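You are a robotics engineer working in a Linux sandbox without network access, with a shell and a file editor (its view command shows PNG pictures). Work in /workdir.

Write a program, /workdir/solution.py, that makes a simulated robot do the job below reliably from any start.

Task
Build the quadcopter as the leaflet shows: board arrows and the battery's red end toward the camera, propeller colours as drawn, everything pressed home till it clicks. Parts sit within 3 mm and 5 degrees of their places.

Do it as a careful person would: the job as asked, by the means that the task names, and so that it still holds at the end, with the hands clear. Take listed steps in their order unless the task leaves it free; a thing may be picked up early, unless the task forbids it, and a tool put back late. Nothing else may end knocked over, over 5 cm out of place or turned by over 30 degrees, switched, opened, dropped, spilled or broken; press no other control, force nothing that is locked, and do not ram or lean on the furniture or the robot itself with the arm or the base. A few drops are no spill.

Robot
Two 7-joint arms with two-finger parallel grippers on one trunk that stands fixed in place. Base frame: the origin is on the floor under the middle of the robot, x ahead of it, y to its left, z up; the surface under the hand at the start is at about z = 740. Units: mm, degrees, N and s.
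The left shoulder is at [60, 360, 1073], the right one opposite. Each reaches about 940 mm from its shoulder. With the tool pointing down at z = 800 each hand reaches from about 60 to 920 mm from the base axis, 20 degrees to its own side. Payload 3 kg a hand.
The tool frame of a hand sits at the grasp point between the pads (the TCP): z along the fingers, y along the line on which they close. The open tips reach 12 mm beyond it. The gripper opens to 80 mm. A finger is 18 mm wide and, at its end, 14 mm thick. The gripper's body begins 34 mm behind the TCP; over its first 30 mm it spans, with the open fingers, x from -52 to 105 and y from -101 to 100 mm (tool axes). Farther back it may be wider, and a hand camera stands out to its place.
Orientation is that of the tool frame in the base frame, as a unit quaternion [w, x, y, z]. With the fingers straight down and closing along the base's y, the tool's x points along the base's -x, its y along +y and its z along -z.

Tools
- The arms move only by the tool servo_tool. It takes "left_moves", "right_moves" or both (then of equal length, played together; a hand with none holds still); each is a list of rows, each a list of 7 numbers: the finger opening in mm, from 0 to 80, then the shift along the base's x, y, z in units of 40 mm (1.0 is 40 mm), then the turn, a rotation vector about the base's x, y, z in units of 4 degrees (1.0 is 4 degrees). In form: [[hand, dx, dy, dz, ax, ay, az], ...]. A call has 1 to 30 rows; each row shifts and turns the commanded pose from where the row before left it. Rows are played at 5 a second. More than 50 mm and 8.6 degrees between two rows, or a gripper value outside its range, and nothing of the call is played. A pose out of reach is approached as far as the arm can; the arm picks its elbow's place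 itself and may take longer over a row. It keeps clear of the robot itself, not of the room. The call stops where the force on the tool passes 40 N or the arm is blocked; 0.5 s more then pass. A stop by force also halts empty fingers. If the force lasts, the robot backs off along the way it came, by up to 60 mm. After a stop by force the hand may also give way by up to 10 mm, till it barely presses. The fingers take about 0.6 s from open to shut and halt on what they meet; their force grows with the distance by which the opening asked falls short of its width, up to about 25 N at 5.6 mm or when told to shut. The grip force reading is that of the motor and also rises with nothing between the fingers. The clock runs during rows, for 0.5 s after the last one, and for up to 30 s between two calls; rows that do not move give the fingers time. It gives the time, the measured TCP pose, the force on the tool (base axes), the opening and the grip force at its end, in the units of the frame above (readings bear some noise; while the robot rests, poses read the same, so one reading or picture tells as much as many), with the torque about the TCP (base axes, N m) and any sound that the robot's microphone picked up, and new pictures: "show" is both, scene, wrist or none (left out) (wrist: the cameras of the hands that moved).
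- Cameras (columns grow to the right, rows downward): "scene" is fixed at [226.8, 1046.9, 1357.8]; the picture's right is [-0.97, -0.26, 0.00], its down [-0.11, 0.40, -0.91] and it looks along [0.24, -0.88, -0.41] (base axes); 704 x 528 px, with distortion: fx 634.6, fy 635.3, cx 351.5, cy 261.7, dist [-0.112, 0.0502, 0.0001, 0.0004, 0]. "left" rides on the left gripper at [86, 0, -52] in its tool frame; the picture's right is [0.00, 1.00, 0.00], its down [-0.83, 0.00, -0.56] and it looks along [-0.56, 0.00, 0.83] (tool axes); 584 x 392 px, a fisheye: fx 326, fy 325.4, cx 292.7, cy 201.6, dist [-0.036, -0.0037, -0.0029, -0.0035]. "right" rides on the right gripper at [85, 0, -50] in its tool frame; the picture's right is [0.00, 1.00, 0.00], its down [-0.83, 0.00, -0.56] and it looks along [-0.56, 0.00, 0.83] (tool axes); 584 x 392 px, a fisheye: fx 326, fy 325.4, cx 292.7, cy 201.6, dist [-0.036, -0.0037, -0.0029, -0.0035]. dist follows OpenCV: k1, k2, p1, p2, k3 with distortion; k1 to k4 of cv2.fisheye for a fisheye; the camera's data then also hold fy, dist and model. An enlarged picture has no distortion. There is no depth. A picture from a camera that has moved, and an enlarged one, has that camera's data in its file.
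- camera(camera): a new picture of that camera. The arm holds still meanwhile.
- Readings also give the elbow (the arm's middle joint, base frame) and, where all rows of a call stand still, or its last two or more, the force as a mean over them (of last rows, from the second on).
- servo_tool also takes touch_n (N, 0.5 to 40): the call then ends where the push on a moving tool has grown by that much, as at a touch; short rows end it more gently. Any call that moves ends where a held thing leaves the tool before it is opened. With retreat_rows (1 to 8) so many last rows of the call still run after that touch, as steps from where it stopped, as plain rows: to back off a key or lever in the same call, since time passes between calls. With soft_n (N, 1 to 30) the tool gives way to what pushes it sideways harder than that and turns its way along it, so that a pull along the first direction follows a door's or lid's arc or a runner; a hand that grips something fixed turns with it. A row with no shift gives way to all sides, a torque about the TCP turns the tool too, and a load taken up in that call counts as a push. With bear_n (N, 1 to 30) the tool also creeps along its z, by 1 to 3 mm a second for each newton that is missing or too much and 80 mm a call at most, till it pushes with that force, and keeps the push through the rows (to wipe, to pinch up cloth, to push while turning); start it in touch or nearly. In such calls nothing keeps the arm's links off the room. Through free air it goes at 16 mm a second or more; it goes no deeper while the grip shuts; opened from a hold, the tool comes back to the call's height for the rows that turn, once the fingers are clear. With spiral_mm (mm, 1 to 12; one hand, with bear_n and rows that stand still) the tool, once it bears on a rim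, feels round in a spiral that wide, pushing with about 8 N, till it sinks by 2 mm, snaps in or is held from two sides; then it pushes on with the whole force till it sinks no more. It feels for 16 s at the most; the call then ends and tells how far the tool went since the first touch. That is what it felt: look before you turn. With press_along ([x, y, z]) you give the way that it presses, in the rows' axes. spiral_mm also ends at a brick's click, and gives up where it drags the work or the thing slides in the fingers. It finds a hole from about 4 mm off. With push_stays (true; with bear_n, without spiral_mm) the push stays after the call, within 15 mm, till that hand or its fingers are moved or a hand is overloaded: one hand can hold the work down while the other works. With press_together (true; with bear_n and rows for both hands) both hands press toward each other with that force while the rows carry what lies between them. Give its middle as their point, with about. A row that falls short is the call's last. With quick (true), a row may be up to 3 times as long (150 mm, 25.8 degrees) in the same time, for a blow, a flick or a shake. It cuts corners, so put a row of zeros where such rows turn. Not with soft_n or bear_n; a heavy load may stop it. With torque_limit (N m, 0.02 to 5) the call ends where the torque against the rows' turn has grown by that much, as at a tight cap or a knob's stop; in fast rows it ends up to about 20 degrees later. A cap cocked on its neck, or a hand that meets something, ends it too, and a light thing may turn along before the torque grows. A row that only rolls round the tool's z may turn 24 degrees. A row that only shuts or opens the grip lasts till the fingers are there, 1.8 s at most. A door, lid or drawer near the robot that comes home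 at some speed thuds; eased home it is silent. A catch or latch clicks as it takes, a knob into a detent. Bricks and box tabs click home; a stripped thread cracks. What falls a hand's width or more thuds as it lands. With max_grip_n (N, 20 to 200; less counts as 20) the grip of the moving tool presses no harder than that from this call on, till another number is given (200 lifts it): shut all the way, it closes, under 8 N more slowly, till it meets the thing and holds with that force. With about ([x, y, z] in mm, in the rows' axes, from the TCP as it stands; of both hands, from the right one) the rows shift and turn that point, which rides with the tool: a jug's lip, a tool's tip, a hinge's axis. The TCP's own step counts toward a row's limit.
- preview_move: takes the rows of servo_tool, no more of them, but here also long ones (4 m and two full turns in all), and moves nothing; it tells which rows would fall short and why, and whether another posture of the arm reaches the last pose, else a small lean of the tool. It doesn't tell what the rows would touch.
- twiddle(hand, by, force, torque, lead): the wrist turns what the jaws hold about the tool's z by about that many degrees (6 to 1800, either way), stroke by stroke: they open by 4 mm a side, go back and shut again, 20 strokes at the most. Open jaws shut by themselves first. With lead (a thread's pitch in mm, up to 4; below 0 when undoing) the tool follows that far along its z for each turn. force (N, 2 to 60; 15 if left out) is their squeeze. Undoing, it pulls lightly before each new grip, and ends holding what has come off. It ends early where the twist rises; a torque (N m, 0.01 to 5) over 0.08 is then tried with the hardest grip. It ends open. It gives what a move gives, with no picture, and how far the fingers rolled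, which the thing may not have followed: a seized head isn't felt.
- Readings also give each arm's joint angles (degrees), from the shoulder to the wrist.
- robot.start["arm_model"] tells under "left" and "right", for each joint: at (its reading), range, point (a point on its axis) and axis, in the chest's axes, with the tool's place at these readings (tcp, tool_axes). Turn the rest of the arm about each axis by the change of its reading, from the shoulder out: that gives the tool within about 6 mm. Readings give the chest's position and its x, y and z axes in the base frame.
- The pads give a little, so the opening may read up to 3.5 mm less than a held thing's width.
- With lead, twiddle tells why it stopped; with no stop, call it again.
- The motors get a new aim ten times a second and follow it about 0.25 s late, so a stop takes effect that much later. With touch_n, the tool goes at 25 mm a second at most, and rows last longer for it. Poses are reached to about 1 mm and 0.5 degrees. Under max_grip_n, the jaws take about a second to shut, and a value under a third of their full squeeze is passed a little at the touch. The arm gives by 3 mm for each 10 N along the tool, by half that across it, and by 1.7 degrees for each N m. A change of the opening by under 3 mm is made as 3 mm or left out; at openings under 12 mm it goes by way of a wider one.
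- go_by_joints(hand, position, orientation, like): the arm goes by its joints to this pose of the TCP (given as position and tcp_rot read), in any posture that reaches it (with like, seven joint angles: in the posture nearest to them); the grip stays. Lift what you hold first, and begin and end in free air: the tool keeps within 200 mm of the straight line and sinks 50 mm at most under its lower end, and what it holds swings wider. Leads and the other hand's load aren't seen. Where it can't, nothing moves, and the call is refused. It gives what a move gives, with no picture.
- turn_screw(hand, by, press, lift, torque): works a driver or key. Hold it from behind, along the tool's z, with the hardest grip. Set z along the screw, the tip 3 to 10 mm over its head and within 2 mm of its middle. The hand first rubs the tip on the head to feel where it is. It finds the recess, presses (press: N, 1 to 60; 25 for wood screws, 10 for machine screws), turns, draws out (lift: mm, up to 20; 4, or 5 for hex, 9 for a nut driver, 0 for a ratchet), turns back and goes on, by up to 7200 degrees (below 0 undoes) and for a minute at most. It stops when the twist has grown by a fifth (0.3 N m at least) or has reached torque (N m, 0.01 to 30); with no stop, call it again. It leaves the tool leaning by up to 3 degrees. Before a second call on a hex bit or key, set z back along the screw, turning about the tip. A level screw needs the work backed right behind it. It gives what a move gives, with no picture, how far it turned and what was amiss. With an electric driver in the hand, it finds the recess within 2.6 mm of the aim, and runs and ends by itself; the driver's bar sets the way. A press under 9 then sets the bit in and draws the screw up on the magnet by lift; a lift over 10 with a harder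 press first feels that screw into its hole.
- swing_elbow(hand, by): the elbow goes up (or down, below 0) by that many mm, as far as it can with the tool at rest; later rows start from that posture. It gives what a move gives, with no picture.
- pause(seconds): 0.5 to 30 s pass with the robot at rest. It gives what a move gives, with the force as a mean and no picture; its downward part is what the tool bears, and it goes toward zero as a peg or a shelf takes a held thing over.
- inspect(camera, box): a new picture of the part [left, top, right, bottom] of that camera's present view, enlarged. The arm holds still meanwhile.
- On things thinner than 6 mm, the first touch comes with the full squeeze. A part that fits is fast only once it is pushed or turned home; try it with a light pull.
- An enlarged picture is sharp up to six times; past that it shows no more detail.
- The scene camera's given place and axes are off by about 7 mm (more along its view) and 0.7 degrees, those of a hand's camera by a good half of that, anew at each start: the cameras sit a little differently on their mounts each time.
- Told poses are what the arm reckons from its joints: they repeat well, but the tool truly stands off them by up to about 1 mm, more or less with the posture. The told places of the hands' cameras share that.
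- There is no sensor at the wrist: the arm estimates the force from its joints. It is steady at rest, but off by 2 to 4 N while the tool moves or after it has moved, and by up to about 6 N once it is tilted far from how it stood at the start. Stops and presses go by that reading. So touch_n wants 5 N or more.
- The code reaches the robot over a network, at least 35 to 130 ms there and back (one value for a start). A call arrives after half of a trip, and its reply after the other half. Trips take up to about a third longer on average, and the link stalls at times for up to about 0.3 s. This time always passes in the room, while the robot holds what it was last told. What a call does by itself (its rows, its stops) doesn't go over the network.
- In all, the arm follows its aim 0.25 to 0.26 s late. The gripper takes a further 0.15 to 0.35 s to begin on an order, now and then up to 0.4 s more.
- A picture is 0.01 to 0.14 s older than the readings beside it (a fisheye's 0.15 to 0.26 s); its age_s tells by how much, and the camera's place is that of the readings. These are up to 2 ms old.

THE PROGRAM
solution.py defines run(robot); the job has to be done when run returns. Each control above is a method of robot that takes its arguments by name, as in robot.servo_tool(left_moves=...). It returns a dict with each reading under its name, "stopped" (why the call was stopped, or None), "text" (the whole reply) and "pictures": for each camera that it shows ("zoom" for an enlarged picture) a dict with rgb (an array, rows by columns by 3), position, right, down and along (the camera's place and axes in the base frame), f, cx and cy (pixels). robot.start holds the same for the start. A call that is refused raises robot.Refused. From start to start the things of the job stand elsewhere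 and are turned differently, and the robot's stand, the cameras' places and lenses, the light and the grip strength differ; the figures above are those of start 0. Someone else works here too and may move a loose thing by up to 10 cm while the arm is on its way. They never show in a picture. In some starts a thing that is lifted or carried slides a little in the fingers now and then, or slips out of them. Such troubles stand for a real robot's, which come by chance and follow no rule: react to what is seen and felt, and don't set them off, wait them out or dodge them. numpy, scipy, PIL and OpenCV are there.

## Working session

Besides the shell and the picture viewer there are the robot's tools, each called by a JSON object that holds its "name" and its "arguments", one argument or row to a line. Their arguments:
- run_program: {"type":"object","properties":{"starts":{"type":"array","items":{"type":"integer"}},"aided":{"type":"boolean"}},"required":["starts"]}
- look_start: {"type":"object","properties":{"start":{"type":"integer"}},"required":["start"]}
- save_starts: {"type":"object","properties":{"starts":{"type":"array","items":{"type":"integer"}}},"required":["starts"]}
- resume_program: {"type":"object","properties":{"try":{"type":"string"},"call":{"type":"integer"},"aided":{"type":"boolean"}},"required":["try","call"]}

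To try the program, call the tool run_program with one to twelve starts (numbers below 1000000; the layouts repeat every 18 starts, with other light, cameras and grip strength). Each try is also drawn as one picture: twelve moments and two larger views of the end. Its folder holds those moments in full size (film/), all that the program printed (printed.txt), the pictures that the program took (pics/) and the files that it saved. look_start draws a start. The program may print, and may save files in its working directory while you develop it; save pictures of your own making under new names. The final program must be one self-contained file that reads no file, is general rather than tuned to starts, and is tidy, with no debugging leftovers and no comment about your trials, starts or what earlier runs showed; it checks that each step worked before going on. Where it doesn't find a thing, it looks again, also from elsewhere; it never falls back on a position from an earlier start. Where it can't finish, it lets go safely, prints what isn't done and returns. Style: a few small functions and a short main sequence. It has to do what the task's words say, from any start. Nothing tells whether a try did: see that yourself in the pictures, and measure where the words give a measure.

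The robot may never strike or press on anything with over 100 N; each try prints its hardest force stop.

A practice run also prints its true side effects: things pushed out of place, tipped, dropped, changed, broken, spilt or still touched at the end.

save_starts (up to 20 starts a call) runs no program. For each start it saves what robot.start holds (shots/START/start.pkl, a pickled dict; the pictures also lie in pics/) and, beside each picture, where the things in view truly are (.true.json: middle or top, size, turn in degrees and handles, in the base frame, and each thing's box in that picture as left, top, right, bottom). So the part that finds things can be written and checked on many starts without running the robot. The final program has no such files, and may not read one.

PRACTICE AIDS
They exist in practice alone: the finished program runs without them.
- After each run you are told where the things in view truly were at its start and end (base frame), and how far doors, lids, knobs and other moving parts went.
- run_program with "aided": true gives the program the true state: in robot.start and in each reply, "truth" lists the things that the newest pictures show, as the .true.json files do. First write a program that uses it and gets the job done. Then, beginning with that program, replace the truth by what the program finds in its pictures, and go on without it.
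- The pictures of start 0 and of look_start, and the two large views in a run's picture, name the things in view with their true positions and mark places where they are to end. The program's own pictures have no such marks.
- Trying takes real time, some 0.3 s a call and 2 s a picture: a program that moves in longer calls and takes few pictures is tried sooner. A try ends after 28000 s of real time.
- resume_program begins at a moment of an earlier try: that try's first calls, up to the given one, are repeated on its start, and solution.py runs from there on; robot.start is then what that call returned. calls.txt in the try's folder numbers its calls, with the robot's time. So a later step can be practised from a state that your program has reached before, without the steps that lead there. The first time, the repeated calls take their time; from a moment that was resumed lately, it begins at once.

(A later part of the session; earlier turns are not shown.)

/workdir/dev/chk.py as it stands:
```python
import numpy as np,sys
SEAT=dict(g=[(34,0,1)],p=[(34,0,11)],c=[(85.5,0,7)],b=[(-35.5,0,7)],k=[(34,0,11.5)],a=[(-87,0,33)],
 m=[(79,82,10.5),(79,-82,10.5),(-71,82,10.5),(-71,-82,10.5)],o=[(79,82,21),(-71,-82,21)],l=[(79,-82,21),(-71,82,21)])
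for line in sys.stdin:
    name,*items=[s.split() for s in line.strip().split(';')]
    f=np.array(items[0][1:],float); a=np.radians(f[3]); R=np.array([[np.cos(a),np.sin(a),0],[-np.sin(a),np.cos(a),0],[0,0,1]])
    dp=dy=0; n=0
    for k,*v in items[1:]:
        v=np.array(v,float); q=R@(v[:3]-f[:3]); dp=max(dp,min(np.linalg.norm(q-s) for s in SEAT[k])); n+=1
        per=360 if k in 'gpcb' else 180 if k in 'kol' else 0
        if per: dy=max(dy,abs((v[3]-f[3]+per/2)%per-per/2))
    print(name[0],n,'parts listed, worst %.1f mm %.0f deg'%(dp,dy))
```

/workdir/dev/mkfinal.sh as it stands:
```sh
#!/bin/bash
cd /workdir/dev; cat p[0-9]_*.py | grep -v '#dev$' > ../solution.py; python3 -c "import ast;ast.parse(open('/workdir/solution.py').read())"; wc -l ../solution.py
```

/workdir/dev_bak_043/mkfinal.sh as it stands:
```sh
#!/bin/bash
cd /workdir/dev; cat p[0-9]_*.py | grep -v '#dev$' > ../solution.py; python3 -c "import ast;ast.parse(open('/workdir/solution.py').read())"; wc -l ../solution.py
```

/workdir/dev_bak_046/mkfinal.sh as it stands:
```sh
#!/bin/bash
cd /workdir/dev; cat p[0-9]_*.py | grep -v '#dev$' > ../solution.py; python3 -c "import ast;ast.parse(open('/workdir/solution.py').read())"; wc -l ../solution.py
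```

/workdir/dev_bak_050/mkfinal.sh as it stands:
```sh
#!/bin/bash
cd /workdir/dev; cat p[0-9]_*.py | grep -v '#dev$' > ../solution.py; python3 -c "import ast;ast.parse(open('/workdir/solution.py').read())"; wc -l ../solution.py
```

```bash
cd /workdir/dev; grep -i "blades\|sweep\|seat\|force\|snap" ../runs/059_start1122/trace.txt | cut -c1-190; grep -c "40 N\|force on" ../runs/047_start1122/trace.txt; grep "40 N\|force on" ../runs/047_start1122/trace.txt | cut -c1-200; ./mkfinal.sh; diff ../solution.py ../dev_bak_057/final_057.py | grep -c '^[<>]'; grep -n "trace(\|note(\|#dev\|\.ref\b\|open(" ../solution.py; awk 'length>125' ../solution.py | wc -l; python3 -m pyflakes ../solution.py 2>&1 | head; mkdir -p ../dev_bak_060; cp p[0-9]_*.py ../dev_bak_060/; cp ../solution.py ../dev_bak_060/final_060.py
```

```text
[502   837s]     r {'touch_n': 6} d [ 0.04 -0.12  8.68] miss [-0.11  0.06  9.68] F [ 3.7 -0.7  1.1] w 13.9 ["stopped in row 4 (right hand): the force on the tool changed by as much as was as
[512   857s]    blades blue propeller 0.97 [  0.03   0.2    1.75 145.56   0.46   0.89]
[513   857s]    seat blue propeller 0.98 [ 0.16 -0.48  2.23 -0.13  0.23  0.8 ]
[513   857s] sweep 20.6 0.0 24 right [678.8   62.5  784.59  28.03   0.     0.  ] [655.49  37.48 784.65  28.03   0.     0.  ]
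[521   877s]    blades blue propeller 0.93 [ 0.41 -0.94  1.23  4.14  0.02  1.12]
[521   877s] sweep 4.1 4.1 8 right [672.11  50.13 784.71  23.86   0.     0.  ] [652.75  35.62 784.74  23.86   0.     0.  ]
[527   890s]    blades blue propeller 0.91 [ 0.33 -0.7   1.25  0.29  0.02  1.02]
[534   903s]     r {'bear_n': 23} d [-0.1  -0.12  0.01] miss [1.86 0.38 7.61] F [ 1.8  1.7 23.1] w 10.0 ['heard: snap']
23
[ 74   110s]     r {'touch_n': 6} d [-0.12  0.59 23.95] miss [-4.43  0.11 24.56] F [ 2.4 -0.9 -1.3] w 36.7 ["stopped in row 5 (right hand): the force on the tool changed by as much as was asked; the c
[104   156s]     r {'touch_n': 6} d  miss [0.5  0.69 2.14] F [0.  0.5 1.6] w 36.7 ["stopped in row 10 (right hand): the force on the tool changed by as much as was asked; the commanded pose now lies o
[125   185s]     r {'touch_n': 6} d [ 0.38  0.77 15.02] miss [ 0.88 -0.4  16.02] F [-0.5  0.1  0.6] w 37.1 ["stopped in row 5 (right hand): the force on the tool changed by as much as was asked; the c
[139   219s]     r {'touch_n': 6} d [ 0.41 -0.24  1.9 ] miss [-0.25 -0.41  2.9 ] F [1.8 0.  0.3] w 8.2 ["stopped in row 7 (right hand): the force on the tool changed by as much as was asked; the comma
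[162   255s]     r {'touch_n': 6} d [0.98 0.   6.8 ] miss [-1.76 -0.92  7.61] F [ 0.9 -0.6  0.8] w 18.2 ["stopped in row 3 (right hand): the force on the tool changed by as much as was asked; the comm
[197   325s]     l {'touch_n': 6} d [0.32 0.64 6.31] miss [0.86 0.33 7.28] F [0.5 0.3 2.6] w 25.3 ["stopped in row 5 (left hand): the force on the tool changed by as much as was asked; the commanded p
[207   338s]     l {'touch_n': 6} d [0.21 0.12 1.32] miss [-0.12  0.21  2.32] F [ 0.2 -1.   2.7] w 8.7 ["stopped in row 7 (left hand): the force on the tool changed by as much as was asked; the comman
[210   344s]     l {} d [0.01 0.32 0.42] miss [ 0.2  -0.11 -0.9 ] F [-0.4 -1.5  3.8] w 8.8 ['stopped in row 2 (left hand): the force on the tool passed its limit at 40 N (the readings are from after t
[238   390s]     r {'touch_n': 6} d [-0.38  0.38  1.51] miss [-0.15  0.38  2.54] F [ 2.4 -1.   0.4] w 50.3 ["stopped in row 22 (right hand): the force on the tool changed by as much as was asked; the 
[247   401s]     r {'touch_n': 6} d [0.04 0.77 1.97] miss [ 0.77 -0.07  2.97] F [ 3.3 -0.5 -0.2] w 8.5 ["stopped in row 7 (right hand): the force on the tool changed by as much as was asked; the comma
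[272   444s]     l {'touch_n': 6} d [ 0.59 -0.61  3.79] miss [0.74 0.35 4.8 ] F [-1.  -0.6 -0.4] w 26.5 ["stopped in row 6 (left hand): the force on the tool changed by as much as was asked; the comma
[284   460s]     l {'touch_n': 6} d [ 0.58 -0.15  2.15] miss [0.31 0.51 3.15] F [-0.5  0.   3.1] w 8.8 ["stopped in row 7 (left hand): the force on the tool changed by as much as was asked; the comman
[306   492s]     l {'touch_n': 6} d [0.05 0.24 5.38] miss [-0.31 -0.    6.38] F [-0.2 -0.8  0.6] w 26.2 ["stopped in row 6 (left hand): the force on the tool changed by as much as was asked; the comma
[318   524s]     l {'touch_n': 6} d [ 0.62 -0.63  1.48] miss [0.63 0.63 2.48] F [-0.8 -0.5  2. ] w 8.3 ["stopped in row 7 (left hand): the force on the tool changed by as much as was asked; the comman
[341   563s]     r {'touch_n': 6} d [ 0.28 -0.16  5.17] miss [-1.6  -0.21  5.96] F [ 1.8 -2.3 -0.2] w 26.2 ["stopped in row 4 (right hand): the force on the tool changed by as much as was asked; the c
[353   596s]     r {'touch_n': 6} d [0.15 0.45 1.32] miss [ 0.39 -0.25  2.32] F [ 0.8 -0.5  0.9] w 8.2 ["stopped in row 7 (right hand): the force on the tool changed by as much as was asked; the comma
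[373   632s]     l {'touch_n': 6} d [ 0.58 -0.63  4.01] miss [-0.47  0.62  5.02] F [0.6 0.4 1. ] w 26.4 ["stopped in row 5 (left hand): the force on the tool changed by as much as was asked; the comma
[407   685s]     l {'touch_n': 6} d [ 0.59 -0.34  1.34] miss [1.75 0.68 1.55] F [-0.8 -2.6  3. ] w 16.7 ["stopped in row 9 (left hand): the force on the tool changed by as much as was asked; the comma
[449   749s]     l {'touch_n': 6} d [-0.03 -0.19  0.66] miss [ 0.18 -0.07  1.66] F [ 0.  -1.8  1.9] w 9.5 ["stopped in row 7 (left hand): the force on the tool changed by as much as was asked; the com
[481   799s]     l {'touch_n': 6} d [ 0.56 -0.19  0.9 ] miss [0.17 0.57 1.9 ] F [0.2 0.6 1.6] w 9.9 ["stopped in row 7 (left hand): the force on the tool changed by as much as was asked; the commanded
[506   842s]     r {'touch_n': 6} d [-0.65 -0.04  8.61] miss [0.09 0.71 9.6 ] F [2.6 1.4 1.1] w 13.9 ["stopped in row 6 (right hand): the force on the tool changed by as much as was asked; the command
[562   938s]     r {'touch_n': 6} d [ 0.6  -0.03  8.82] miss [ 0.03 -0.68  9.82] F [ 2.4  0.2 -1.9] w 13.8 ["stopped in row 3 (right hand): the force on the tool changed by as much as was asked; the c
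[580   970s]     r {'touch_n': 6} d [-0.09  0.3   1.26] miss [0.29 0.1  2.26] F [2.2 1.6 0.4] w 10.0 ["stopped in row 7 (right hand): the force on the tool changed by as much as was asked; the command
1740 ../solution.py
43
0
python3.13: No module named pyflakes
```

{"name": "run_program", "arguments": {
  "starts": [2036,2037,2038,2039,2040,2041,2042,2043,2044,2045,2046,2047]
}}

```text
start 2036: the program ran to its end; ended at 907 s after 548 calls; force stops 0; side effects: none; picture: runs/060_start2036/film.png
truly, at the start (base frame, mm): quadcopter frame middle [657.0, 54.0, 760.0], turned -91.0 degrees; green motor board middle [549.0, -87.0, 745.0], turned -84.0 degrees; purple flight board middle [615.0, -196.0, 745.0], turned 134.0 degrees; black camera middle [512.0, -262.0, 751.0], turned -114.0 degrees; yellow flight battery middle [547.0, 227.0, 750.0], turned -38.0 degrees; red canopy middle [709.0, -343.0, 755.0], turned 11.0 degrees; white aerial middle [801.0, 83.0, 747.0], turned 176.0 degrees; quadcopter motor middle [504.0, 67.0, 754.0], turned -150.0 degrees; quadcopter motor middle [510.0, 156.0, 754.0], turned 94.0 degrees; quadcopter motor middle [456.0, -35.0, 754.0], turned -58.0 degrees; quadcopter motor middle [549.0, 304.0, 754.0], turned 67.0 degrees; orange propeller middle [719.0, -148.0, 768.0], turned -96.0 degrees; orange propeller middle [674.0, 304.0, 768.0], turned -100.0 degrees; blue propeller middle [773.0, -158.0, 768.0], turned -97.0 degrees; blue propeller middle [728.0, 300.0, 768.0], turned -97.0 degrees; short peg board middle [746.0, -153.0, 755.0], turned -100.0 degrees
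truly, at the end (base frame, mm): quadcopter frame middle [657.0, 54.0, 760.0], turned -93.0 degrees; green motor board middle [656.0, 20.0, 761.0], turned -93.0 degrees; purple flight board middle [656.0, 20.0, 771.0], turned -93.0 degrees; black camera middle [654.0, -31.0, 767.0], turned -92.0 degrees; yellow flight battery middle [659.0, 90.0, 767.0], turned -93.0 degrees; red canopy middle [656.0, 20.0, 772.0], turned 87.0 degrees; white aerial middle [661.0, 141.0, 793.0], turned 124.0 degrees; quadcopter motor middle [579.0, 129.0, 771.0], turned -151.0 degrees; quadcopter motor middle [736.0, -29.0, 771.0], turned 87.0 degrees; quadcopter motor middle [743.0, 121.0, 771.0], turned -39.0 degrees; quadcopter motor middle [572.0, -21.0, 771.0], turned 55.0 degrees; orange propeller middle [736.0, -29.0, 781.0], turned -93.0 degrees; orange propeller middle [579.0, 129.0, 781.0], turned -94.0 degrees; blue propeller middle [572.0, -21.0, 781.0], turned -92.0 degrees; blue propeller middle [743.0, 121.0, 781.0], turned -91.0 degrees; blue receiver box middle [649.0, 471.0, 748.0], turned 8.0 degrees
The quadcopter is built.

start 2037: the program ran to its end; ended at 942 s after 577 calls; force stops 0; side effects: none; picture: runs/060_start2037/film.png
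truly, at the start (base frame, mm): quadcopter frame middle [631.0, -81.0, 760.0], turned -5.0 degrees; green motor board middle [402.0, -476.0, 745.0], turned 125.0 degrees; purple flight board middle [442.0, -256.0, 745.0], turned 72.0 degrees; black camera middle [463.0, -338.0, 751.0], turned -132.0 degrees; yellow flight battery middle [461.0, 91.0, 750.0], turned 78.0 degrees; red canopy middle [445.0, -93.0, 755.0], turned -77.0 degrees; white aerial middle [407.0, 288.0, 747.0], turned 76.0 degrees; quadcopter motor middle [353.0, -80.0, 754.0], turned 70.0 degrees; quadcopter motor middle [460.0, -20.0, 754.0], turned 28.0 degrees; quadcopter motor middle [481.0, -170.0, 754.0], turned -160.0 degrees; quadcopter motor middle [685.0, 61.0, 754.0], turned 112.0 degrees; orange propeller middle [583.0, -278.0, 768.0], turned -84.0 degrees; orange propeller middle [576.0, 229.0, 768.0], turned -132.0 degrees; blue propeller middle [638.0, -276.0, 768.0], turned -85.0 degrees; blue propeller middle [620.0, 196.0, 768.0], turned -129.0 degrees; long peg board middle [620.0, 196.0, 755.0], turned -127.0 degrees
truly, at the end (base frame, mm): quadcopter frame middle [627.0, -82.0, 760.0], turned -5.0 degrees; purple flight board middle [661.0, -85.0, 771.0], turned -5.0 degrees; black camera middle [713.0, -89.0, 767.0], turned -5.0 degrees; yellow flight battery middle [592.0, -79.0, 767.0], turned -5.0 degrees; red canopy middle [661.0, -85.0, 772.0], turned -5.0 degrees; white aerial middle [541.0, -75.0, 793.0], turned 79.0 degrees; quadcopter motor middle [713.0, -7.0, 771.0], turned -156.0 degrees; quadcopter motor middle [564.0, 6.0, 771.0], turned 24.0 degrees; quadcopter motor middle [699.0, -171.0, 771.0], turned 157.0 degrees; quadcopter motor middle [550.0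, -158.0, 771.0], turned 73.0 degrees; orange propeller middle [713.0, -7.0, 781.0], turned 175.0 degrees; orange propeller middle [550.0, -158.0, 781.0], turned 175.0 degrees; blue propeller middle [699.0, -171.0, 781.0], turned 175.0 degrees; blue propeller middle [564.0, 6.0, 781.0], turned -6.0 degrees; blue receiver box middle [499.0, 371.0, 748.0], turned 8.0 degrees; brown mailer right inner wall middle [449.0, 481.0, 741.0], turned to -0.0 degrees (shut 90.0, open 0.0)
truly, parts that move: brown mailer right inner wall turns from 90 (shut) to 0 (open) degrees: -0 at the start, -0 to -0 on the way, -0 at the end
Trouble: the green board has moved
The quadcopter is built.

start 2038: the program ran to its end; ended at 983 s after 586 calls; force stops 0; side effects: none; picture: runs/060_start2038/film.png
truly, at the start (base frame, mm): quadcopter frame middle [631.0, 59.0, 760.0], turned 91.0 degrees; green motor board middle [482.0, -270.0, 745.0], turned -12.0 degrees; purple flight board middle [416.0, -225.0, 745.0], turned -13.0 degrees; black camera middle [614.0, -67.0, 751.0], turned -162.0 degrees; yellow flight battery middle [361.0, 85.0, 750.0], turned 4.0 degrees; red canopy middle [481.0, -96.0, 755.0], turned 174.0 degrees; white aerial middle [508.0, 164.0, 747.0], turned 116.0 degrees; quadcopter motor middle [426.0, -348.0, 754.0], turned 44.0 degrees; quadcopter motor middle [376.0, -31.0, 754.0], turned 95.0 degrees; quadcopter motor middle [423.0, 153.0, 754.0], turned -63.0 degrees; quadcopter motor middle [480.0, 19.0, 754.0], turned 93.0 degrees; orange propeller middle [598.0, -291.0, 768.0], turned -81.0 degrees; orange propeller middle [455.0, 298.0, 768.0], turned -105.0 degrees; blue propeller middle [653.0, -286.0, 768.0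], turned -82.0 degrees; blue propeller middle [509.0, 289.0, 768.0], turned -102.0 degrees; long peg board middle [509.0, 289.0, 755.0], turned -100.0 degrees
truly, at the end (base frame, mm): quadcopter frame middle [631.0, 58.0, 760.0], turned 91.0 degrees; green motor board middle [631.0, 92.0, 761.0], turned 91.0 degrees; purple flight board middle [631.0, 92.0, 771.0], turned 91.0 degrees; black camera middle [630.0, 144.0, 767.0], turned 91.0 degrees; yellow flight battery middle [631.0, 23.0, 767.0], turned 91.0 degrees; red canopy middle [631.0, 92.0, 772.0], turned 91.0 degrees; white aerial middle [632.0, -29.0, 793.0], turned 66.0 degrees; quadcopter motor middle [714.0, -12.0, 771.0], turned 174.0 degrees; quadcopter motor middle [550.0, -14.0, 771.0], turned 70.0 degrees; quadcopter motor middle [712.0, 138.0, 771.0], turned -8.0 degrees; quadcopter motor middle [548.0, 136.0, 771.0], turned 110.0 degrees; orange propeller middle [548.0, 136.0, 781.0], turned -90.0 degrees; orange propeller middle [714.0, -12.0, 781.0], turned -90.0 degrees; blue propeller middle [550.0, -14.0, 781.0], turned -89.0 degrees; blue propeller middle [712.0, 138.0, 781.0], turned -90.0 degrees; blue receiver box middle [499.0, 421.0, 748.0], turned 8.0 degrees
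Trouble: the battery has moved
The quadcopter is built.

start 2039: the program ran to its end; ended at 887 s after 554 calls; force stops 0; side effects: none; picture: runs/060_start2039/film.png
truly, at the start (base frame, mm): quadcopter frame middle [641.0, -48.0, 760.0], turned -94.0 degrees; green motor board middle [609.0, -198.0, 745.0], turned 26.0 degrees; purple flight board middle [624.0, -288.0, 745.0], turned -14.0 degrees; black camera middle [795.0, -61.0, 751.0], turned 28.0 degrees; yellow flight battery middle [554.0, 125.0, 750.0], turned 2.0 degrees; red canopy middle [794.0, -174.0, 755.0], turned -83.0 degrees; white aerial middle [532.0, 252.0, 747.0], turned 114.0 degrees; quadcopter motor middle [496.0, 24.0, 754.0], turned 77.0 degrees; quadcopter motor middle [696.0, 116.0, 754.0], turned 147.0 degrees; quadcopter motor middle [546.0, -246.0, 754.0], turned 174.0 degrees; quadcopter motor middle [487.0, -25.0, 754.0], turned 13.0 degrees; orange propeller middle [705.0, -311.0, 768.0], turned -86.0 degrees; orange propeller middle [679.0, 239.0, 768.0], turned -107.0 degrees; blue propeller middle [760.0, -311.0, 768.0], turned -87.0 degrees; blue propeller middle [733.0, 227.0, 768.0], turned -104.0 degrees; blue receiver box middle [649.0, 371.0, 748.0], turned 8.0 degrees
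truly, at the end (base frame, mm): quadcopter frame middle [638.0, -50.0, 760.0], turned -94.0 degrees; green motor board middle [635.0, -84.0, 761.0], turned -94.0 degrees; purple flight board middle [635.0, -84.0, 771.0], turned -94.0 degrees; black camera middle [632.0, -136.0, 767.0], turned -94.0 degrees; yellow flight battery middle [640.0, -15.0, 767.0], turned -94.0 degrees; red canopy middle [635.0, -84.0, 772.0], turned -94.0 degrees; white aerial middle [643.0, 36.0, 793.0], turned 52.0 degrees; quadcopter motor middle [560.0, 26.0, 771.0], turned 83.0 degrees; quadcopter motor middle [724.0, 15.0, 771.0], turned 139.0 degrees; quadcopter motor middle [551.0, -124.0, 771.0], turned -179.0 degrees; quadcopter motor middle [715.0, -134.0, 771.0], turned -1.0 degrees; orange propeller middle [715.0, -134.0, 781.0], turned -94.0 degrees; orange propeller middle [560.0, 26.0, 781.0], turned -93.0 degrees; blue propeller middle [551.0, -124.0, 781.0], turned -93.0 degrees; blue propeller middle [724.0, 15.0, 781.0], turned -93.0 degrees; brown mailer right front ear middle [521.0, 551.0, 741.0], turned to -0.0 degrees (shut 90.0, open 0.0)
truly, parts that move: brown mailer right front ear turns from 90 (shut) to 0 (open) degrees: -0 at the start, -0 to -0 on the way, -0 at the end
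The quadcopter is built.

start 2040: the program ran to its end; ended at 915 s after 565 calls; force stops 0; side effects: none; picture: runs/060_start2040/film.png
truly, at the start (base frame, mm): quadcopter frame middle [545.0, 15.0, 760.0], turned -90.0 degrees; green motor board middle [393.0, 24.0, 745.0], turned -46.0 degrees; purple flight board middle [700.0, -73.0, 745.0], turned -75.0 degrees; black camera middle [391.0, -158.0, 751.0], turned 124.0 degrees; yellow flight battery middle [417.0, 255.0, 750.0], turned -171.0 degrees; red canopy middle [387.0, -329.0, 755.0], turned -29.0 degrees; white aerial middle [419.0, 377.0, 747.0], turned 166.0 degrees; quadcopter motor middle [340.0, -117.0, 754.0], turned -35.0 degrees; quadcopter motor middle [677.0, 28.0, 754.0], turned -163.0 degrees; quadcopter motor middle [493.0, -266.0, 754.0], turned 92.0 degrees; quadcopter motor middle [443.0, 193.0, 754.0], turned -160.0 degrees; orange propeller middle [586.0, -251.0, 768.0], turned -61.0 degrees; orange propeller middle [571.0, 243.0, 768.0], turned -107.0 degrees; blue propeller middle [636.0, -228.0, 768.0], turned -62.0 degrees; blue propeller middle [625.0, 231.0, 768.0], turned -104.0 degrees; short peg board middle [611.0, -239.0, 755.0], turned -65.0 degrees
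truly, at the end (base frame, mm): quadcopter frame middle [547.0, 15.0, 760.0], turned -88.0 degrees; green motor board middle [548.0, -19.0, 761.0], turned -88.0 degrees; purple flight board middle [548.0, -19.0, 771.0], turned -88.0 degrees; black camera middle [549.0, -71.0, 767.0], turned -88.0 degrees; yellow flight battery middle [546.0, 50.0, 767.0], turned -88.0 degrees; red canopy middle [548.0, -19.0, 772.0], turned 92.0 degrees; white aerial middle [544.0, 101.0, 793.0], turned 88.0 degrees; quadcopter motor middle [627.0, 88.0, 771.0], turned -4.0 degrees; quadcopter motor middle [467.0, -67.0, 771.0], turned 149.0 degrees; quadcopter motor middle [463.0, 83.0, 771.0], turned 135.0 degrees; quadcopter motor middle [631.0, -62.0, 771.0], turned -176.0 degrees; orange propeller middle [463.0, 83.0, 781.0], turned -88.0 degrees; orange propeller middle [631.0, -62.0, 781.0], turned -89.0 degrees; blue propeller middle [627.0, 88.0, 781.0], turned -87.0 degrees; blue propeller middle [467.0, -67.0, 781.0], turned -88.0 degrees; blue receiver box middle [499.0, 471.0, 748.0], turned 8.0 degrees
The quadcopter is built.

start 2041: the program ran to its end; ended at 1021 s after 572 calls; force stops 0; side effects: none; picture: runs/060_start2041/film.png
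truly, at the start (base frame, mm): quadcopter frame middle [611.0, 116.0, 760.0], turned 167.0 degrees; green motor board middle [452.0, -18.0, 745.0], turned 57.0 degrees; purple flight board middle [416.0, -89.0, 745.0], turned 112.0 degrees; black camera middle [804.0, -101.0, 751.0], turned 58.0 degrees; yellow flight battery middle [523.0, 303.0, 750.0], turned 169.0 degrees; red canopy middle [598.0, -303.0, 755.0], turned -21.0 degrees; white aerial middle [775.0, 187.0, 747.0], turned -11.0 degrees; quadcopter motor middle [398.0, 117.0, 754.0], turned 39.0 degrees; quadcopter motor middle [391.0, 278.0, 754.0], turned 152.0 degrees; quadcopter motor middle [525.0, -331.0, 754.0], turned -64.0 degrees; quadcopter motor middle [447.0, 283.0, 754.0], turned -134.0 degrees; orange propeller middle [525.0, -104.0, 768.0], turned -85.0 degrees; orange propeller middle [631.0, 375.0, 768.0], turned -108.0 degrees; blue propeller middle [580.0, -103.0, 768.0], turned -86.0 degrees; blue propeller middle [684.0, 363.0, 768.0], turned -105.0 degrees; short peg board middle [553.0, -103.0, 755.0], turned -89.0 degrees
truly, at the end (base frame, mm): quadcopter frame middle [608.0, 113.0, 760.0], turned 166.0 degrees; purple flight board middle [575.0, 121.0, 771.0], turned 166.0 degrees; black camera middle [525.0, 134.0, 767.0], turned 166.0 degrees; yellow flight battery middle [643.0, 104.0, 767.0], turned 166.0 degrees; red canopy middle [575.0, 121.0, 772.0], turned 166.0 degrees; white aerial middle [693.0, 92.0, 793.0], turned -109.0 degrees; quadcopter motor middle [512.0, 53.0, 771.0], turned 29.0 degrees; quadcopter motor middle [552.0, 212.0, 771.0], turned 153.0 degrees; quadcopter motor middle [657.0, 16.0, 771.0], turned -64.0 degrees; quadcopter motor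 middle [697.0, 175.0, 771.0], turned -160.0 degrees; orange propeller middle [512.0, 53.0, 781.0], turned -16.0 degrees; orange propeller middle [697.0, 175.0, 781.0], turned -12.0 degrees; blue propeller middle [552.0, 212.0, 781.0], turned -13.0 degrees; blue propeller middle [657.0, 16.0, 781.0], turned -13.0 degrees; blue receiver box middle [549.0, 521.0, 748.0], turned 8.0 degrees
Trouble: the motor has moved
The quadcopter is built.

start 2042: the program ran to its end; ended at 1025 s after 605 calls; force stops 0; side effects: none; picture: runs/060_start2042/film.png
truly, at the start (base frame, mm): quadcopter frame middle [654.0, 85.0, 760.0], turned 29.0 degrees; green motor board middle [558.0, -126.0, 745.0], turned -147.0 degrees; purple flight board middle [847.0, -27.0, 745.0], turned 47.0 degrees; black camera middle [486.0, -2.0, 751.0], turned 153.0 degrees; yellow flight battery middle [865.0, 375.0, 750.0], turned 165.0 degrees; red canopy middle [688.0, -256.0, 755.0], turned -126.0 degrees; white aerial middle [816.0, 143.0, 747.0], turned -75.0 degrees; quadcopter motor middle [511.0, -346.0, 754.0], turned 101.0 degrees; quadcopter motor middle [611.0, 262.0, 754.0], turned -1.0 degrees; quadcopter motor middle [569.0, -193.0, 754.0], turned 171.0 degrees; quadcopter motor middle [483.0, 87.0, 754.0], turned 147.0 degrees; orange propeller middle [672.0, -131.0, 768.0], turned -81.0 degrees; orange propeller middle [620.0, 365.0, 768.0], turned -92.0 degrees; blue propeller middle [727.0, -127.0, 768.0], turned -82.0 degrees; blue propeller middle [675.0, 367.0, 768.0], turned -89.0 degrees; long peg board middle [675.0, 367.0, 755.0], turned -87.0 degrees
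truly, at the end (base frame, mm): quadcopter frame middle [654.0, 80.0, 760.0], turned 28.0 degrees; green motor board middle [684.0, 96.0, 761.0], turned 29.0 degrees; purple flight board middle [684.0, 96.0, 771.0], turned 28.0 degrees; black camera middle [730.0, 121.0, 767.0], turned 29.0 degrees; yellow flight battery middle [623.0, 63.0, 767.0], turned 28.0 degrees; red canopy middle [684.0, 96.0, 772.0], turned -151.0 degrees; white aerial middle [578.0, 39.0, 793.0], turned 45.0 degrees; quadcopter motor middle [685.0, 190.0, 771.0], turned 68.0 degrees; quadcopter motor middle [553.0, 119.0, 771.0], turned -19.0 degrees; quadcopter motor middle [763.0, 46.0, 771.0], turned -161.0 degrees; quadcopter motor middle [631.0, -26.0, 771.0], turned 121.0 degrees; orange propeller middle [631.0, -26.0, 781.0], turned -152.0 degrees; orange propeller middle [685.0, 190.0, 781.0], turned -152.0 degrees; blue propeller middle [553.0, 119.0, 781.0], turned -153.0 degrees; blue propeller middle [763.0, 46.0, 781.0], turned -151.0 degrees
Trouble: the purple board has moved
Trouble: the hand was stopped on its way (stopped in row 6 (right hand): the arm was blocked (forearm on something outside); the commanded pose is now the measured one)
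The quadcopter is built.

start 2043: the program ran to its end; ended at 888 s after 550 calls; force stops 1, the hardest at 40 N; side effects: none; picture: runs/060_start2043/film.png
truly, at the start (base frame, mm): quadcopter frame middle [498.0, -87.0, 760.0], turned 92.0 degrees; green motor board middle [372.0, -268.0, 745.0], turned 153.0 degrees; purple flight board middle [387.0, -464.0, 745.0], turned -134.0 degrees; black camera middle [694.0, -391.0, 751.0], turned -141.0 degrees; yellow flight battery middle [452.0, 80.0, 750.0], turned -6.0 degrees; red canopy middle [560.0, -514.0, 755.0], turned 85.0 degrees; white aerial middle [719.0, 31.0, 747.0], turned -92.0 degrees; quadcopter motor middle [323.0, -196.0, 754.0], turned 174.0 degrees; quadcopter motor middle [415.0, 298.0, 755.0], turned 173.0 degrees; quadcopter motor middle [332.0, -55.0, 754.0], turned 13.0 degrees; quadcopter motor middle [322.0, -6.0, 754.0], turned 87.0 degrees; orange propeller middle [506.0, -306.0, 768.0], turned -73.0 degrees; orange propeller middle [578.0, 212.0, 768.0], turned -91.0 degrees; blue propeller middle [560.0, -294.0, 768.0], turned -74.0 degrees; blue propeller middle [633.0, 216.0, 768.0], turned -88.0 degrees; short peg board middle [533.0, -300.0, 755.0], turned -77.0 degrees
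truly, at the end (base frame, mm): quadcopter frame middle [501.0, -89.0, 760.0], turned 90.0 degrees; green motor board middle [501.0, -55.0, 761.0], turned 90.0 degrees; purple flight board middle [501.0, -55.0, 771.0], turned 90.0 degrees; black camera middle [500.0, -3.0, 767.0], turned 90.0 degrees; yellow flight battery middle [501.0, -124.0, 767.0], turned 90.0 degrees; red canopy middle [501.0, -55.0, 772.0], turned 90.0 degrees; white aerial middle [501.0, -176.0, 793.0], turned -155.0 degrees; quadcopter motor middle [419.0, -160.0, 771.0], turned -176.0 degrees; quadcopter motor middle [583.0, -159.0, 771.0], turned 4.0 degrees; quadcopter motor middle [418.0, -10.0, 771.0], turned 22.0 degrees; quadcopter motor middle [582.0, -9.0, 771.0], turned 58.0 degrees; orange propeller middle [583.0, -159.0, 781.0], turned 89.0 degrees; orange propeller middle [418.0, -10.0, 781.0], turned -90.0 degrees; blue propeller middle [419.0, -160.0, 781.0], turned -90.0 degrees; blue propeller middle [582.0, -9.0, 781.0], turned -90.0 degrees; blue receiver box middle [499.0, 371.0, 748.0], turned 8.0 degrees
The quadcopter is built.

start 2044: the program ran to its end; ended at 963 s after 561 calls; force stops 0; side effects: none; picture: runs/060_start2044/film.png
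truly, at the start (base frame, mm): quadcopter frame middle [526.0, 41.0, 760.0], turned 77.0 degrees; green motor board middle [648.0, -153.0, 745.0], turned -7.0 degrees; purple flight board middle [571.0, -304.0, 745.0], turned -31.0 degrees; black camera middle [358.0, -303.0, 751.0], turned -40.0 degrees; yellow flight battery middle [431.0, 278.0, 750.0], turned -70.0 degrees; red canopy middle [670.0, -260.0, 755.0], turned -26.0 degrees; white aerial middle [713.0, 121.0, 747.0], turned 98.0 degrees; quadcopter motor middle [371.0, -185.0, 754.0], turned -120.0 degrees; quadcopter motor middle [351.0, -83.0, 754.0], turned 69.0 degrees; quadcopter motor middle [420.0, -259.0, 754.0], turned 27.0 degrees; quadcopter motor middle [361.0, 21.0, 754.0], turned -74.0 degrees; orange propeller middle [503.0, -200.0, 768.0], turned -83.0 degrees; orange propeller middle [536.0, 265.0, 768.0], turned -102.0 degrees; blue propeller middle [558.0, -198.0, 768.0], turned -84.0 degrees; blue propeller middle [591.0, 259.0, 768.0], turned -99.0 degrees; long peg board middle [591.0, 259.0, 755.0], turned -97.0 degrees
truly, at the end (base frame, mm): quadcopter frame middle [521.0, 35.0, 760.0], turned 75.0 degrees; green motor board middle [530.0, 68.0, 761.0], turned 75.0 degrees; purple flight board middle [529.0, 68.0, 771.0], turned 75.0 degrees; black camera middle [543.0, 118.0, 767.0], turned 75.0 degrees; yellow flight battery middle [512.0, 1.0, 767.0], turned 75.0 degrees; red canopy middle [529.0, 68.0, 772.0], turned 75.0 degrees; white aerial middle [498.0, -49.0, 793.0], turned -39.0 degrees; quadcopter motor middle [462.0, 132.0, 771.0], turned -151.0 degrees; quadcopter motor middle [582.0, -55.0, 771.0], turned 83.0 degrees; quadcopter motor middle [423.0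, -13.0, 771.0], turned 104.0 degrees; quadcopter motor middle [620.0, 90.0, 771.0], turned -34.0 degrees; orange propeller middle [582.0, -55.0, 781.0], turned -104.0 degrees; orange propeller middle [462.0, 132.0, 781.0], turned -107.0 degrees; blue propeller middle [620.0, 90.0, 781.0], turned -104.0 degrees; blue propeller middle [423.0, -13.0, 781.0], turned -103.0 degrees; blue receiver box middle [499.0, 471.0, 748.0], turned 8.0 degrees
The quadcopter is built.

start 2045: the program ran to its end; ended at 1022 s after 600 calls; force stops 0; side effects: none; picture: runs/060_start2045/film.png
truly, at the start (base frame, mm): quadcopter frame middle [597.0, 110.0, 760.0], turned 110.0 degrees; green motor board middle [376.0, -207.0, 745.0], turned -154.0 degrees; purple flight board middle [372.0, -109.0, 745.0], turned 77.0 degrees; black camera middle [481.0, -249.0, 751.0], turned 171.0 degrees; yellow flight battery middle [414.0, 211.0, 750.0], turned -44.0 degrees; red canopy middle [455.0, -141.0, 755.0], turned 61.0 degrees; white aerial middle [409.0, 316.0, 747.0], turned -4.0 degrees; quadcopter motor middle [395.0, 106.0, 754.0], turned -77.0 degrees; quadcopter motor middle [376.0, -31.0, 754.0], turned -168.0 degrees; quadcopter motor middle [380.0, -286.0, 754.0], turned 148.0 degrees; quadcopter motor middle [345.0, 234.0, 754.0], turned -110.0 degrees; orange propeller middle [551.0, -133.0, 768.0], turned -106.0 degrees; orange propeller middle [485.0, 381.0, 768.0], turned -100.0 degrees; blue propeller middle [603.0, -152.0, 768.0], turned -107.0 degrees; blue propeller middle [540.0, 377.0, 768.0], turned -97.0 degrees; short peg board middle [577.0, -142.0, 755.0], turned -110.0 degrees
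truly, at the end (base frame, mm): quadcopter frame middle [604.0, 109.0, 760.0], turned 108.0 degrees; green motor board middle [593.0, 141.0, 761.0], turned 108.0 degrees; purple flight board middle [593.0, 142.0, 771.0], turned 108.0 degrees; black camera middle [577.0, 191.0, 767.0], turned 108.0 degrees; yellow flight battery middle [615.0, 76.0, 767.0], turned 108.0 degrees; red canopy middle [593.0, 142.0, 772.0], turned 108.0 degrees; white aerial middle [631.0, 27.0, 793.0], turned 83.0 degrees; quadcopter motor middle [548.0, 16.0, 771.0], turned -83.0 degrees; quadcopter motor middle [501.0, 159.0, 771.0], turned -146.0 degrees; quadcopter motor middle [704.0, 68.0, 771.0], turned -70.0 degrees; quadcopter motor middle [657.0, 210.0, 771.0], turned -150.0 degrees; orange propeller middle [501.0, 159.0, 781.0], turned -71.0 degrees; orange propeller middle [704.0, 68.0, 781.0], turned -72.0 degrees; blue propeller middle [657.0, 210.0, 781.0], turned -72.0 degrees; blue propeller middle [548.0, 16.0, 781.0], turned 107.0 degrees; long peg board middle [543.0, 376.0, 755.0], turned -95.0 degrees
Trouble: the hand was stopped on its way (stopped in row 7 (left hand): the held thing left the tool; the commanded pose is now the measured one)
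The quadcopter is built.

start 2046: the program ran to its end; ended at 1037 s after 603 calls; force stops 0; side effects: none; picture: runs/060_start2046/film.png
truly, at the start (base frame, mm): quadcopter frame middle [619.0, 44.0, 760.0], turned -90.0 degrees; green motor board middle [787.0, 46.0, 745.0], turned -38.0 degrees; purple flight board middle [435.0, -254.0, 745.0], turned -71.0 degrees; black camera middle [475.0, -93.0, 751.0], turned 33.0 degrees; yellow flight battery middle [634.0, 192.0, 750.0], turned 5.0 degrees; red canopy middle [711.0, -299.0, 755.0], turned 109.0 degrees; white aerial middle [763.0, 46.0, 752.0], turned 107.0 degrees; quadcopter motor middle [489.0, -332.0, 754.0], turned 0.0 degrees; quadcopter motor middle [798.0, 157.0, 754.0], turned 87.0 degrees; quadcopter motor middle [485.0, 68.0, 754.0], turned 118.0 degrees; quadcopter motor middle [556.0, 212.0, 754.0], turned -121.0 degrees; orange propeller middle [546.0, -167.0, 768.0], turned -95.0 degrees; orange propeller middle [660.0, 310.0, 768.0], turned -99.0 degrees; blue propeller middle [600.0, -176.0, 768.0], turned -96.0 degrees; blue propeller middle [715.0, 306.0, 768.0], turned -96.0 degrees; short peg board middle [573.0, -171.0, 755.0], turned -99.0 degrees
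truly, at the end (base frame, mm): quadcopter frame middle [617.0, 45.0, 760.0], turned -91.0 degrees; purple flight board middle [617.0, 11.0, 771.0], turned -91.0 degrees; black camera middle [616.0, -40.0, 767.0], turned -90.0 degrees; yellow flight battery middle [618.0, 81.0, 767.0], turned -91.0 degrees; red canopy middle [617.0, 11.0, 772.0], turned 89.0 degrees; white aerial middle [619.0, 132.0, 793.0], turned 5.0 degrees; quadcopter motor middle [698.0, -35.0, 771.0], turned 21.0 degrees; quadcopter motor middle [700.0, 115.0, 771.0], turned 16.0 degrees; quadcopter motor middle [537.0, 118.0, 771.0], turned 125.0 degrees; quadcopter motor middle [534.0, -32.0, 771.0], turned -151.0 degrees; orange propeller middle [537.0, 118.0, 781.0], turned -92.0 degrees; orange propeller middle [698.0, -35.0, 781.0], turned -91.0 degrees; blue propeller middle [534.0, -32.0, 781.0], turned -91.0 degrees; blue propeller middle [700.0, 115.0, 781.0], turned -90.0 degrees; blue receiver box middle [599.0, 471.0, 748.0], turned 8.0 degrees
Trouble: the aerial has moved
The quadcopter is built.

start 2047: the program ran to its end; ended at 1014 s after 594 calls; force stops 0; side effects: none; picture: runs/060_start2047/film.png
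truly, at the start (base frame, mm): quadcopter frame middle [569.0, 94.0, 760.0], turned -90.0 degrees; green motor board middle [486.0, -83.0, 745.0], turned 70.0 degrees; purple flight board middle [397.0, -301.0, 745.0], turned 114.0 degrees; black camera middle [434.0, 41.0, 751.0], turned 130.0 degrees; yellow flight battery middle [413.0, 121.0, 750.0], turned -143.0 degrees; red canopy middle [569.0, -343.0, 755.0], turned -130.0 degrees; white aerial middle [756.0, 296.0, 747.0], turned 117.0 degrees; quadcopter motor middle [427.0, -182.0, 754.0], turned 74.0 degrees; quadcopter motor middle [421.0, 347.0, 754.0], turned -120.0 degrees; quadcopter motor middle [569.0, -48.0, 754.0], turned -11.0 degrees; quadcopter motor middle [657.0, 256.0, 754.0], turned -4.0 degrees; orange propeller middle [591.0, -154.0, 768.0], turned -108.0 degrees; orange propeller middle [521.0, 392.0, 768.0], turned -112.0 degrees; blue propeller middle [642.0, -175.0, 768.0], turned -109.0 degrees; blue propeller middle [574.0, 375.0, 768.0], turned -109.0 degrees; short peg board middle [616.0, -165.0, 755.0], turned -112.0 degrees
truly, at the end (base frame, mm): quadcopter frame middle [572.0, 96.0, 760.0], turned -87.0 degrees; green motor board middle [574.0, 62.0, 761.0], turned -87.0 degrees; purple flight board middle [574.0, 62.0, 771.0], turned -87.0 degrees; black camera middle [576.0, 10.0, 767.0], turned -87.0 degrees; yellow flight battery middle [570.0, 131.0, 767.0], turned -87.0 degrees; red canopy middle [574.0, 62.0, 772.0], turned -88.0 degrees; white aerial middle [568.0, 182.0, 793.0], turned 178.0 degrees; quadcopter motor middle [650.0, 171.0, 771.0], turned 167.0 degrees; quadcopter motor middle [487.0, 162.0, 771.0], turned 167.0 degrees; quadcopter motor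 middle [494.0, 13.0, 771.0], turned 7.0 degrees; quadcopter motor middle [658.0, 21.0, 771.0], turned -19.0 degrees; orange propeller middle [658.0, 21.0, 781.0], turned -87.0 degrees; orange propeller middle [487.0, 162.0, 781.0], turned 94.0 degrees; blue propeller middle [494.0, 13.0, 781.0], turned -87.0 degrees; blue propeller middle [650.0, 171.0, 781.0], turned -87.0 degrees; long peg board middle [573.0, 376.0, 755.0], turned -107.0 degrees
The quadcopter is built.
```

```bash
cd /workdir/dev; python3 chk.py <<'E'
2036;f 657 54 760 -93;g 656 20 761 -93;p 656 20 771 -93;c 654 -31 767 -92;b 659 90 767 -93;k 656 20 772 87;a 661 141 793 124;m 579 129 771 0;m 736 -29 771 0;m 743 121 771 0;m 572 -21 771 0;o 736 -29 781 -93;o 579 129 781 -94;l 572 -21 781 -92;l 743 121 781 -91
2037;f 627 -82 760 -5;p 661 -85 771 -5;c 713 -89 767 -5;b 592 -79 767 -5;k 661 -85 772 -5;a 541 -75 793 79;m 713 -7 771 0;m 564 6 771 0;m 699 -171 771 0;m 550 -158 771 0;o 713 -7 781 175;o 550 -158 781 175;l 699 -171 781 175;l 564 6 781 -6
2038;f 631 58 760 91;g 631 92 761 91;p 631 92 771 91;c 630 144 767 91;b 631 23 767 91;k 631 92 772 91;a 632 -29 793 66;m 714 -12 771 0;m 550 -14 771 0;m 712 138 771 0;m 548 136 771 0;o 548 136 781 -90;o 714 -12 781 -90;l 550 -14 781 -89;l 712 138 781 -90
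2039;f 638 -50 760 -94;g 635 -84 761 -94;p 635 -84 771 -94;c 632 -136 767 -94;b 640 -15 767 -94;k 635 -84 772 -94;a 643 36 793 52;m 560 26 771 0;m 724 15 771 0;m 551 -124 771 0;m 715 -134 771 0;o 715 -134 781 -94;o 560 26 781 -93;l 551 -124 781 -93;l 724 15 781 -93
2040;f 547 15 760 -88;g 548 -19 761 -88;p 548 -19 771 -88;c 549 -71 767 -88;b 546 50 767 -88;k 548 -19 772 92;a 544 101 793 88;m 627 88 771 0;m 467 -67 771 0;m 463 83 771 0;m 631 -62 771 0;o 463 83 781 -88;o 631 -62 781 -89;l 627 88 781 -87;l 467 -67 781 -88
2041;f 608 113 760 166;p 575 121 771 166;c 525 134 767 166;b 643 104 767 166;k 575 121 772 166;a 693 92 793 0;m 512 53 771 0;m 552 212 771 0;m 657 16 771 0;m 697 175 771 0;o 512 53 781 -16;o 697 175 781 -12;l 552 212 781 -13;l 657 16 781 -13
2042;f 654 80 760 28;g 684 96 761 29;p 684 96 771 28;c 730 121 767 29;b 623 63 767 28;k 684 96 772 -151;a 578 39 793 45;m 685 190 771 0;m 553 119 771 0;m 763 46 771 0;m 631 -26 771 0;o 631 -26 781 -152;o 685 190 781 -152;l 553 119 781 -153;l 763 46 781 -151
2043;f 501 -89 760 90;g 501 -55 761 90;p 501 -55 771 90;c 500 -3 767 90;b 501 -124 767 90;k 501 -55 772 90;a 501 -176 793 0;m 419 -160 771 0;m 583 -159 771 0;m 418 -10 771 0;m 582 -9 771 0;o 583 -159 781 89;o 418 -10 781 -90;l 419 -160 781 -90;l 582 -9 781 -90
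2044;f 521 35 760 75;g 530 68 761 75;p 529 68 771 75;c 543 118 767 75;b 512 1 767 75;k 529 68 772 75;a 498 -49 793 0;m 462 132 771 0;m 582 -55 771 0;m 423 -13 771 0;m 620 90 771 0;o 582 -55 781 -104;o 462 132 781 -107;l 620 90 781 -104;l 423 -13 781 -103
2045;f 604 109 760 108;g 593 141 761 108;p 593 142 771 108;c 577 191 767 108;b 615 76 767 108;k 593 142 772 108;a 631 27 793 0;m 548 16 771 0;m 501 159 771 0;m 704 68 771 0;m 657 210 771 0;o 501 159 781 -71;o 704 68 781 -72;l 657 210 781 -72;l 548 16 781 107
2046;f 617 45 760 -91;p 617 11 771 -91;c 616 -40 767 -90;b 618 81 767 -91;k 617 11 772 89;a 619 132 793 5;m 698 -35 771 0;m 700 115 771 0;m 537 118 771 0;m 534 -32 771 0;o 537 118 781 -92;o 698 -35 781 -91;l 534 -32 781 -91;l 700 115 781 -90
2047;f 572 96 760 -87;g 574 62 761 -87;p 574 62 771 -87;c 576 10 767 -87;b 570 131 767 -87;k 574 62 772 -88;a 568 182 793 0;m 650 171 771 0;m 487 162 771 0;m 494 13 771 0;m 658 21 771 0;o 658 21 781 -87;o 487 162 781 94;l 494 13 781 -87;l 650 171 781 -87
E
for s in 2042 2045; do ls /workdir/runs/060_start$s/pics | grep -v json | grep -v zoom | tr '\n' ' '; echo; done; cmp ../solution.py ../dev_bak_060/final_060.py && echo same
```

```text
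2036 14 parts listed, worst 1.5 mm 2 deg
2037 13 parts listed, worst 1.1 mm 1 deg
2038 14 parts listed, worst 0.8 mm 1 deg
2039 14 parts listed, worst 1.4 mm 1 deg
2040 14 parts listed, worst 1.3 mm 1 deg
2041 13 parts listed, worst 1.0 mm 2 deg
2042 14 parts listed, worst 1.6 mm 1 deg
2043 14 parts listed, worst 1.5 mm 1 deg
2044 14 parts listed, worst 1.0 mm 2 deg
2045 14 parts listed, worst 1.3 mm 1 deg
2046 13 parts listed, worst 1.1 mm 1 deg
2047 14 parts listed, worst 1.0 mm 1 deg
000_left.png 000_right.png 000_scene.png 005_left.png 023_left.png 044_left.png 050_left.png 054_left.png 068_right.png 070_right.png 073_right.png 075_right.png 128_right.png 446_right.png 
000_left.png 000_right.png 000_scene.png 005_left.png 019_left.png 039_left.png 053_left.png 059_left.png 074_right.png 076_right.png 079_right.png 081_right.png 257_left.png 
same
```

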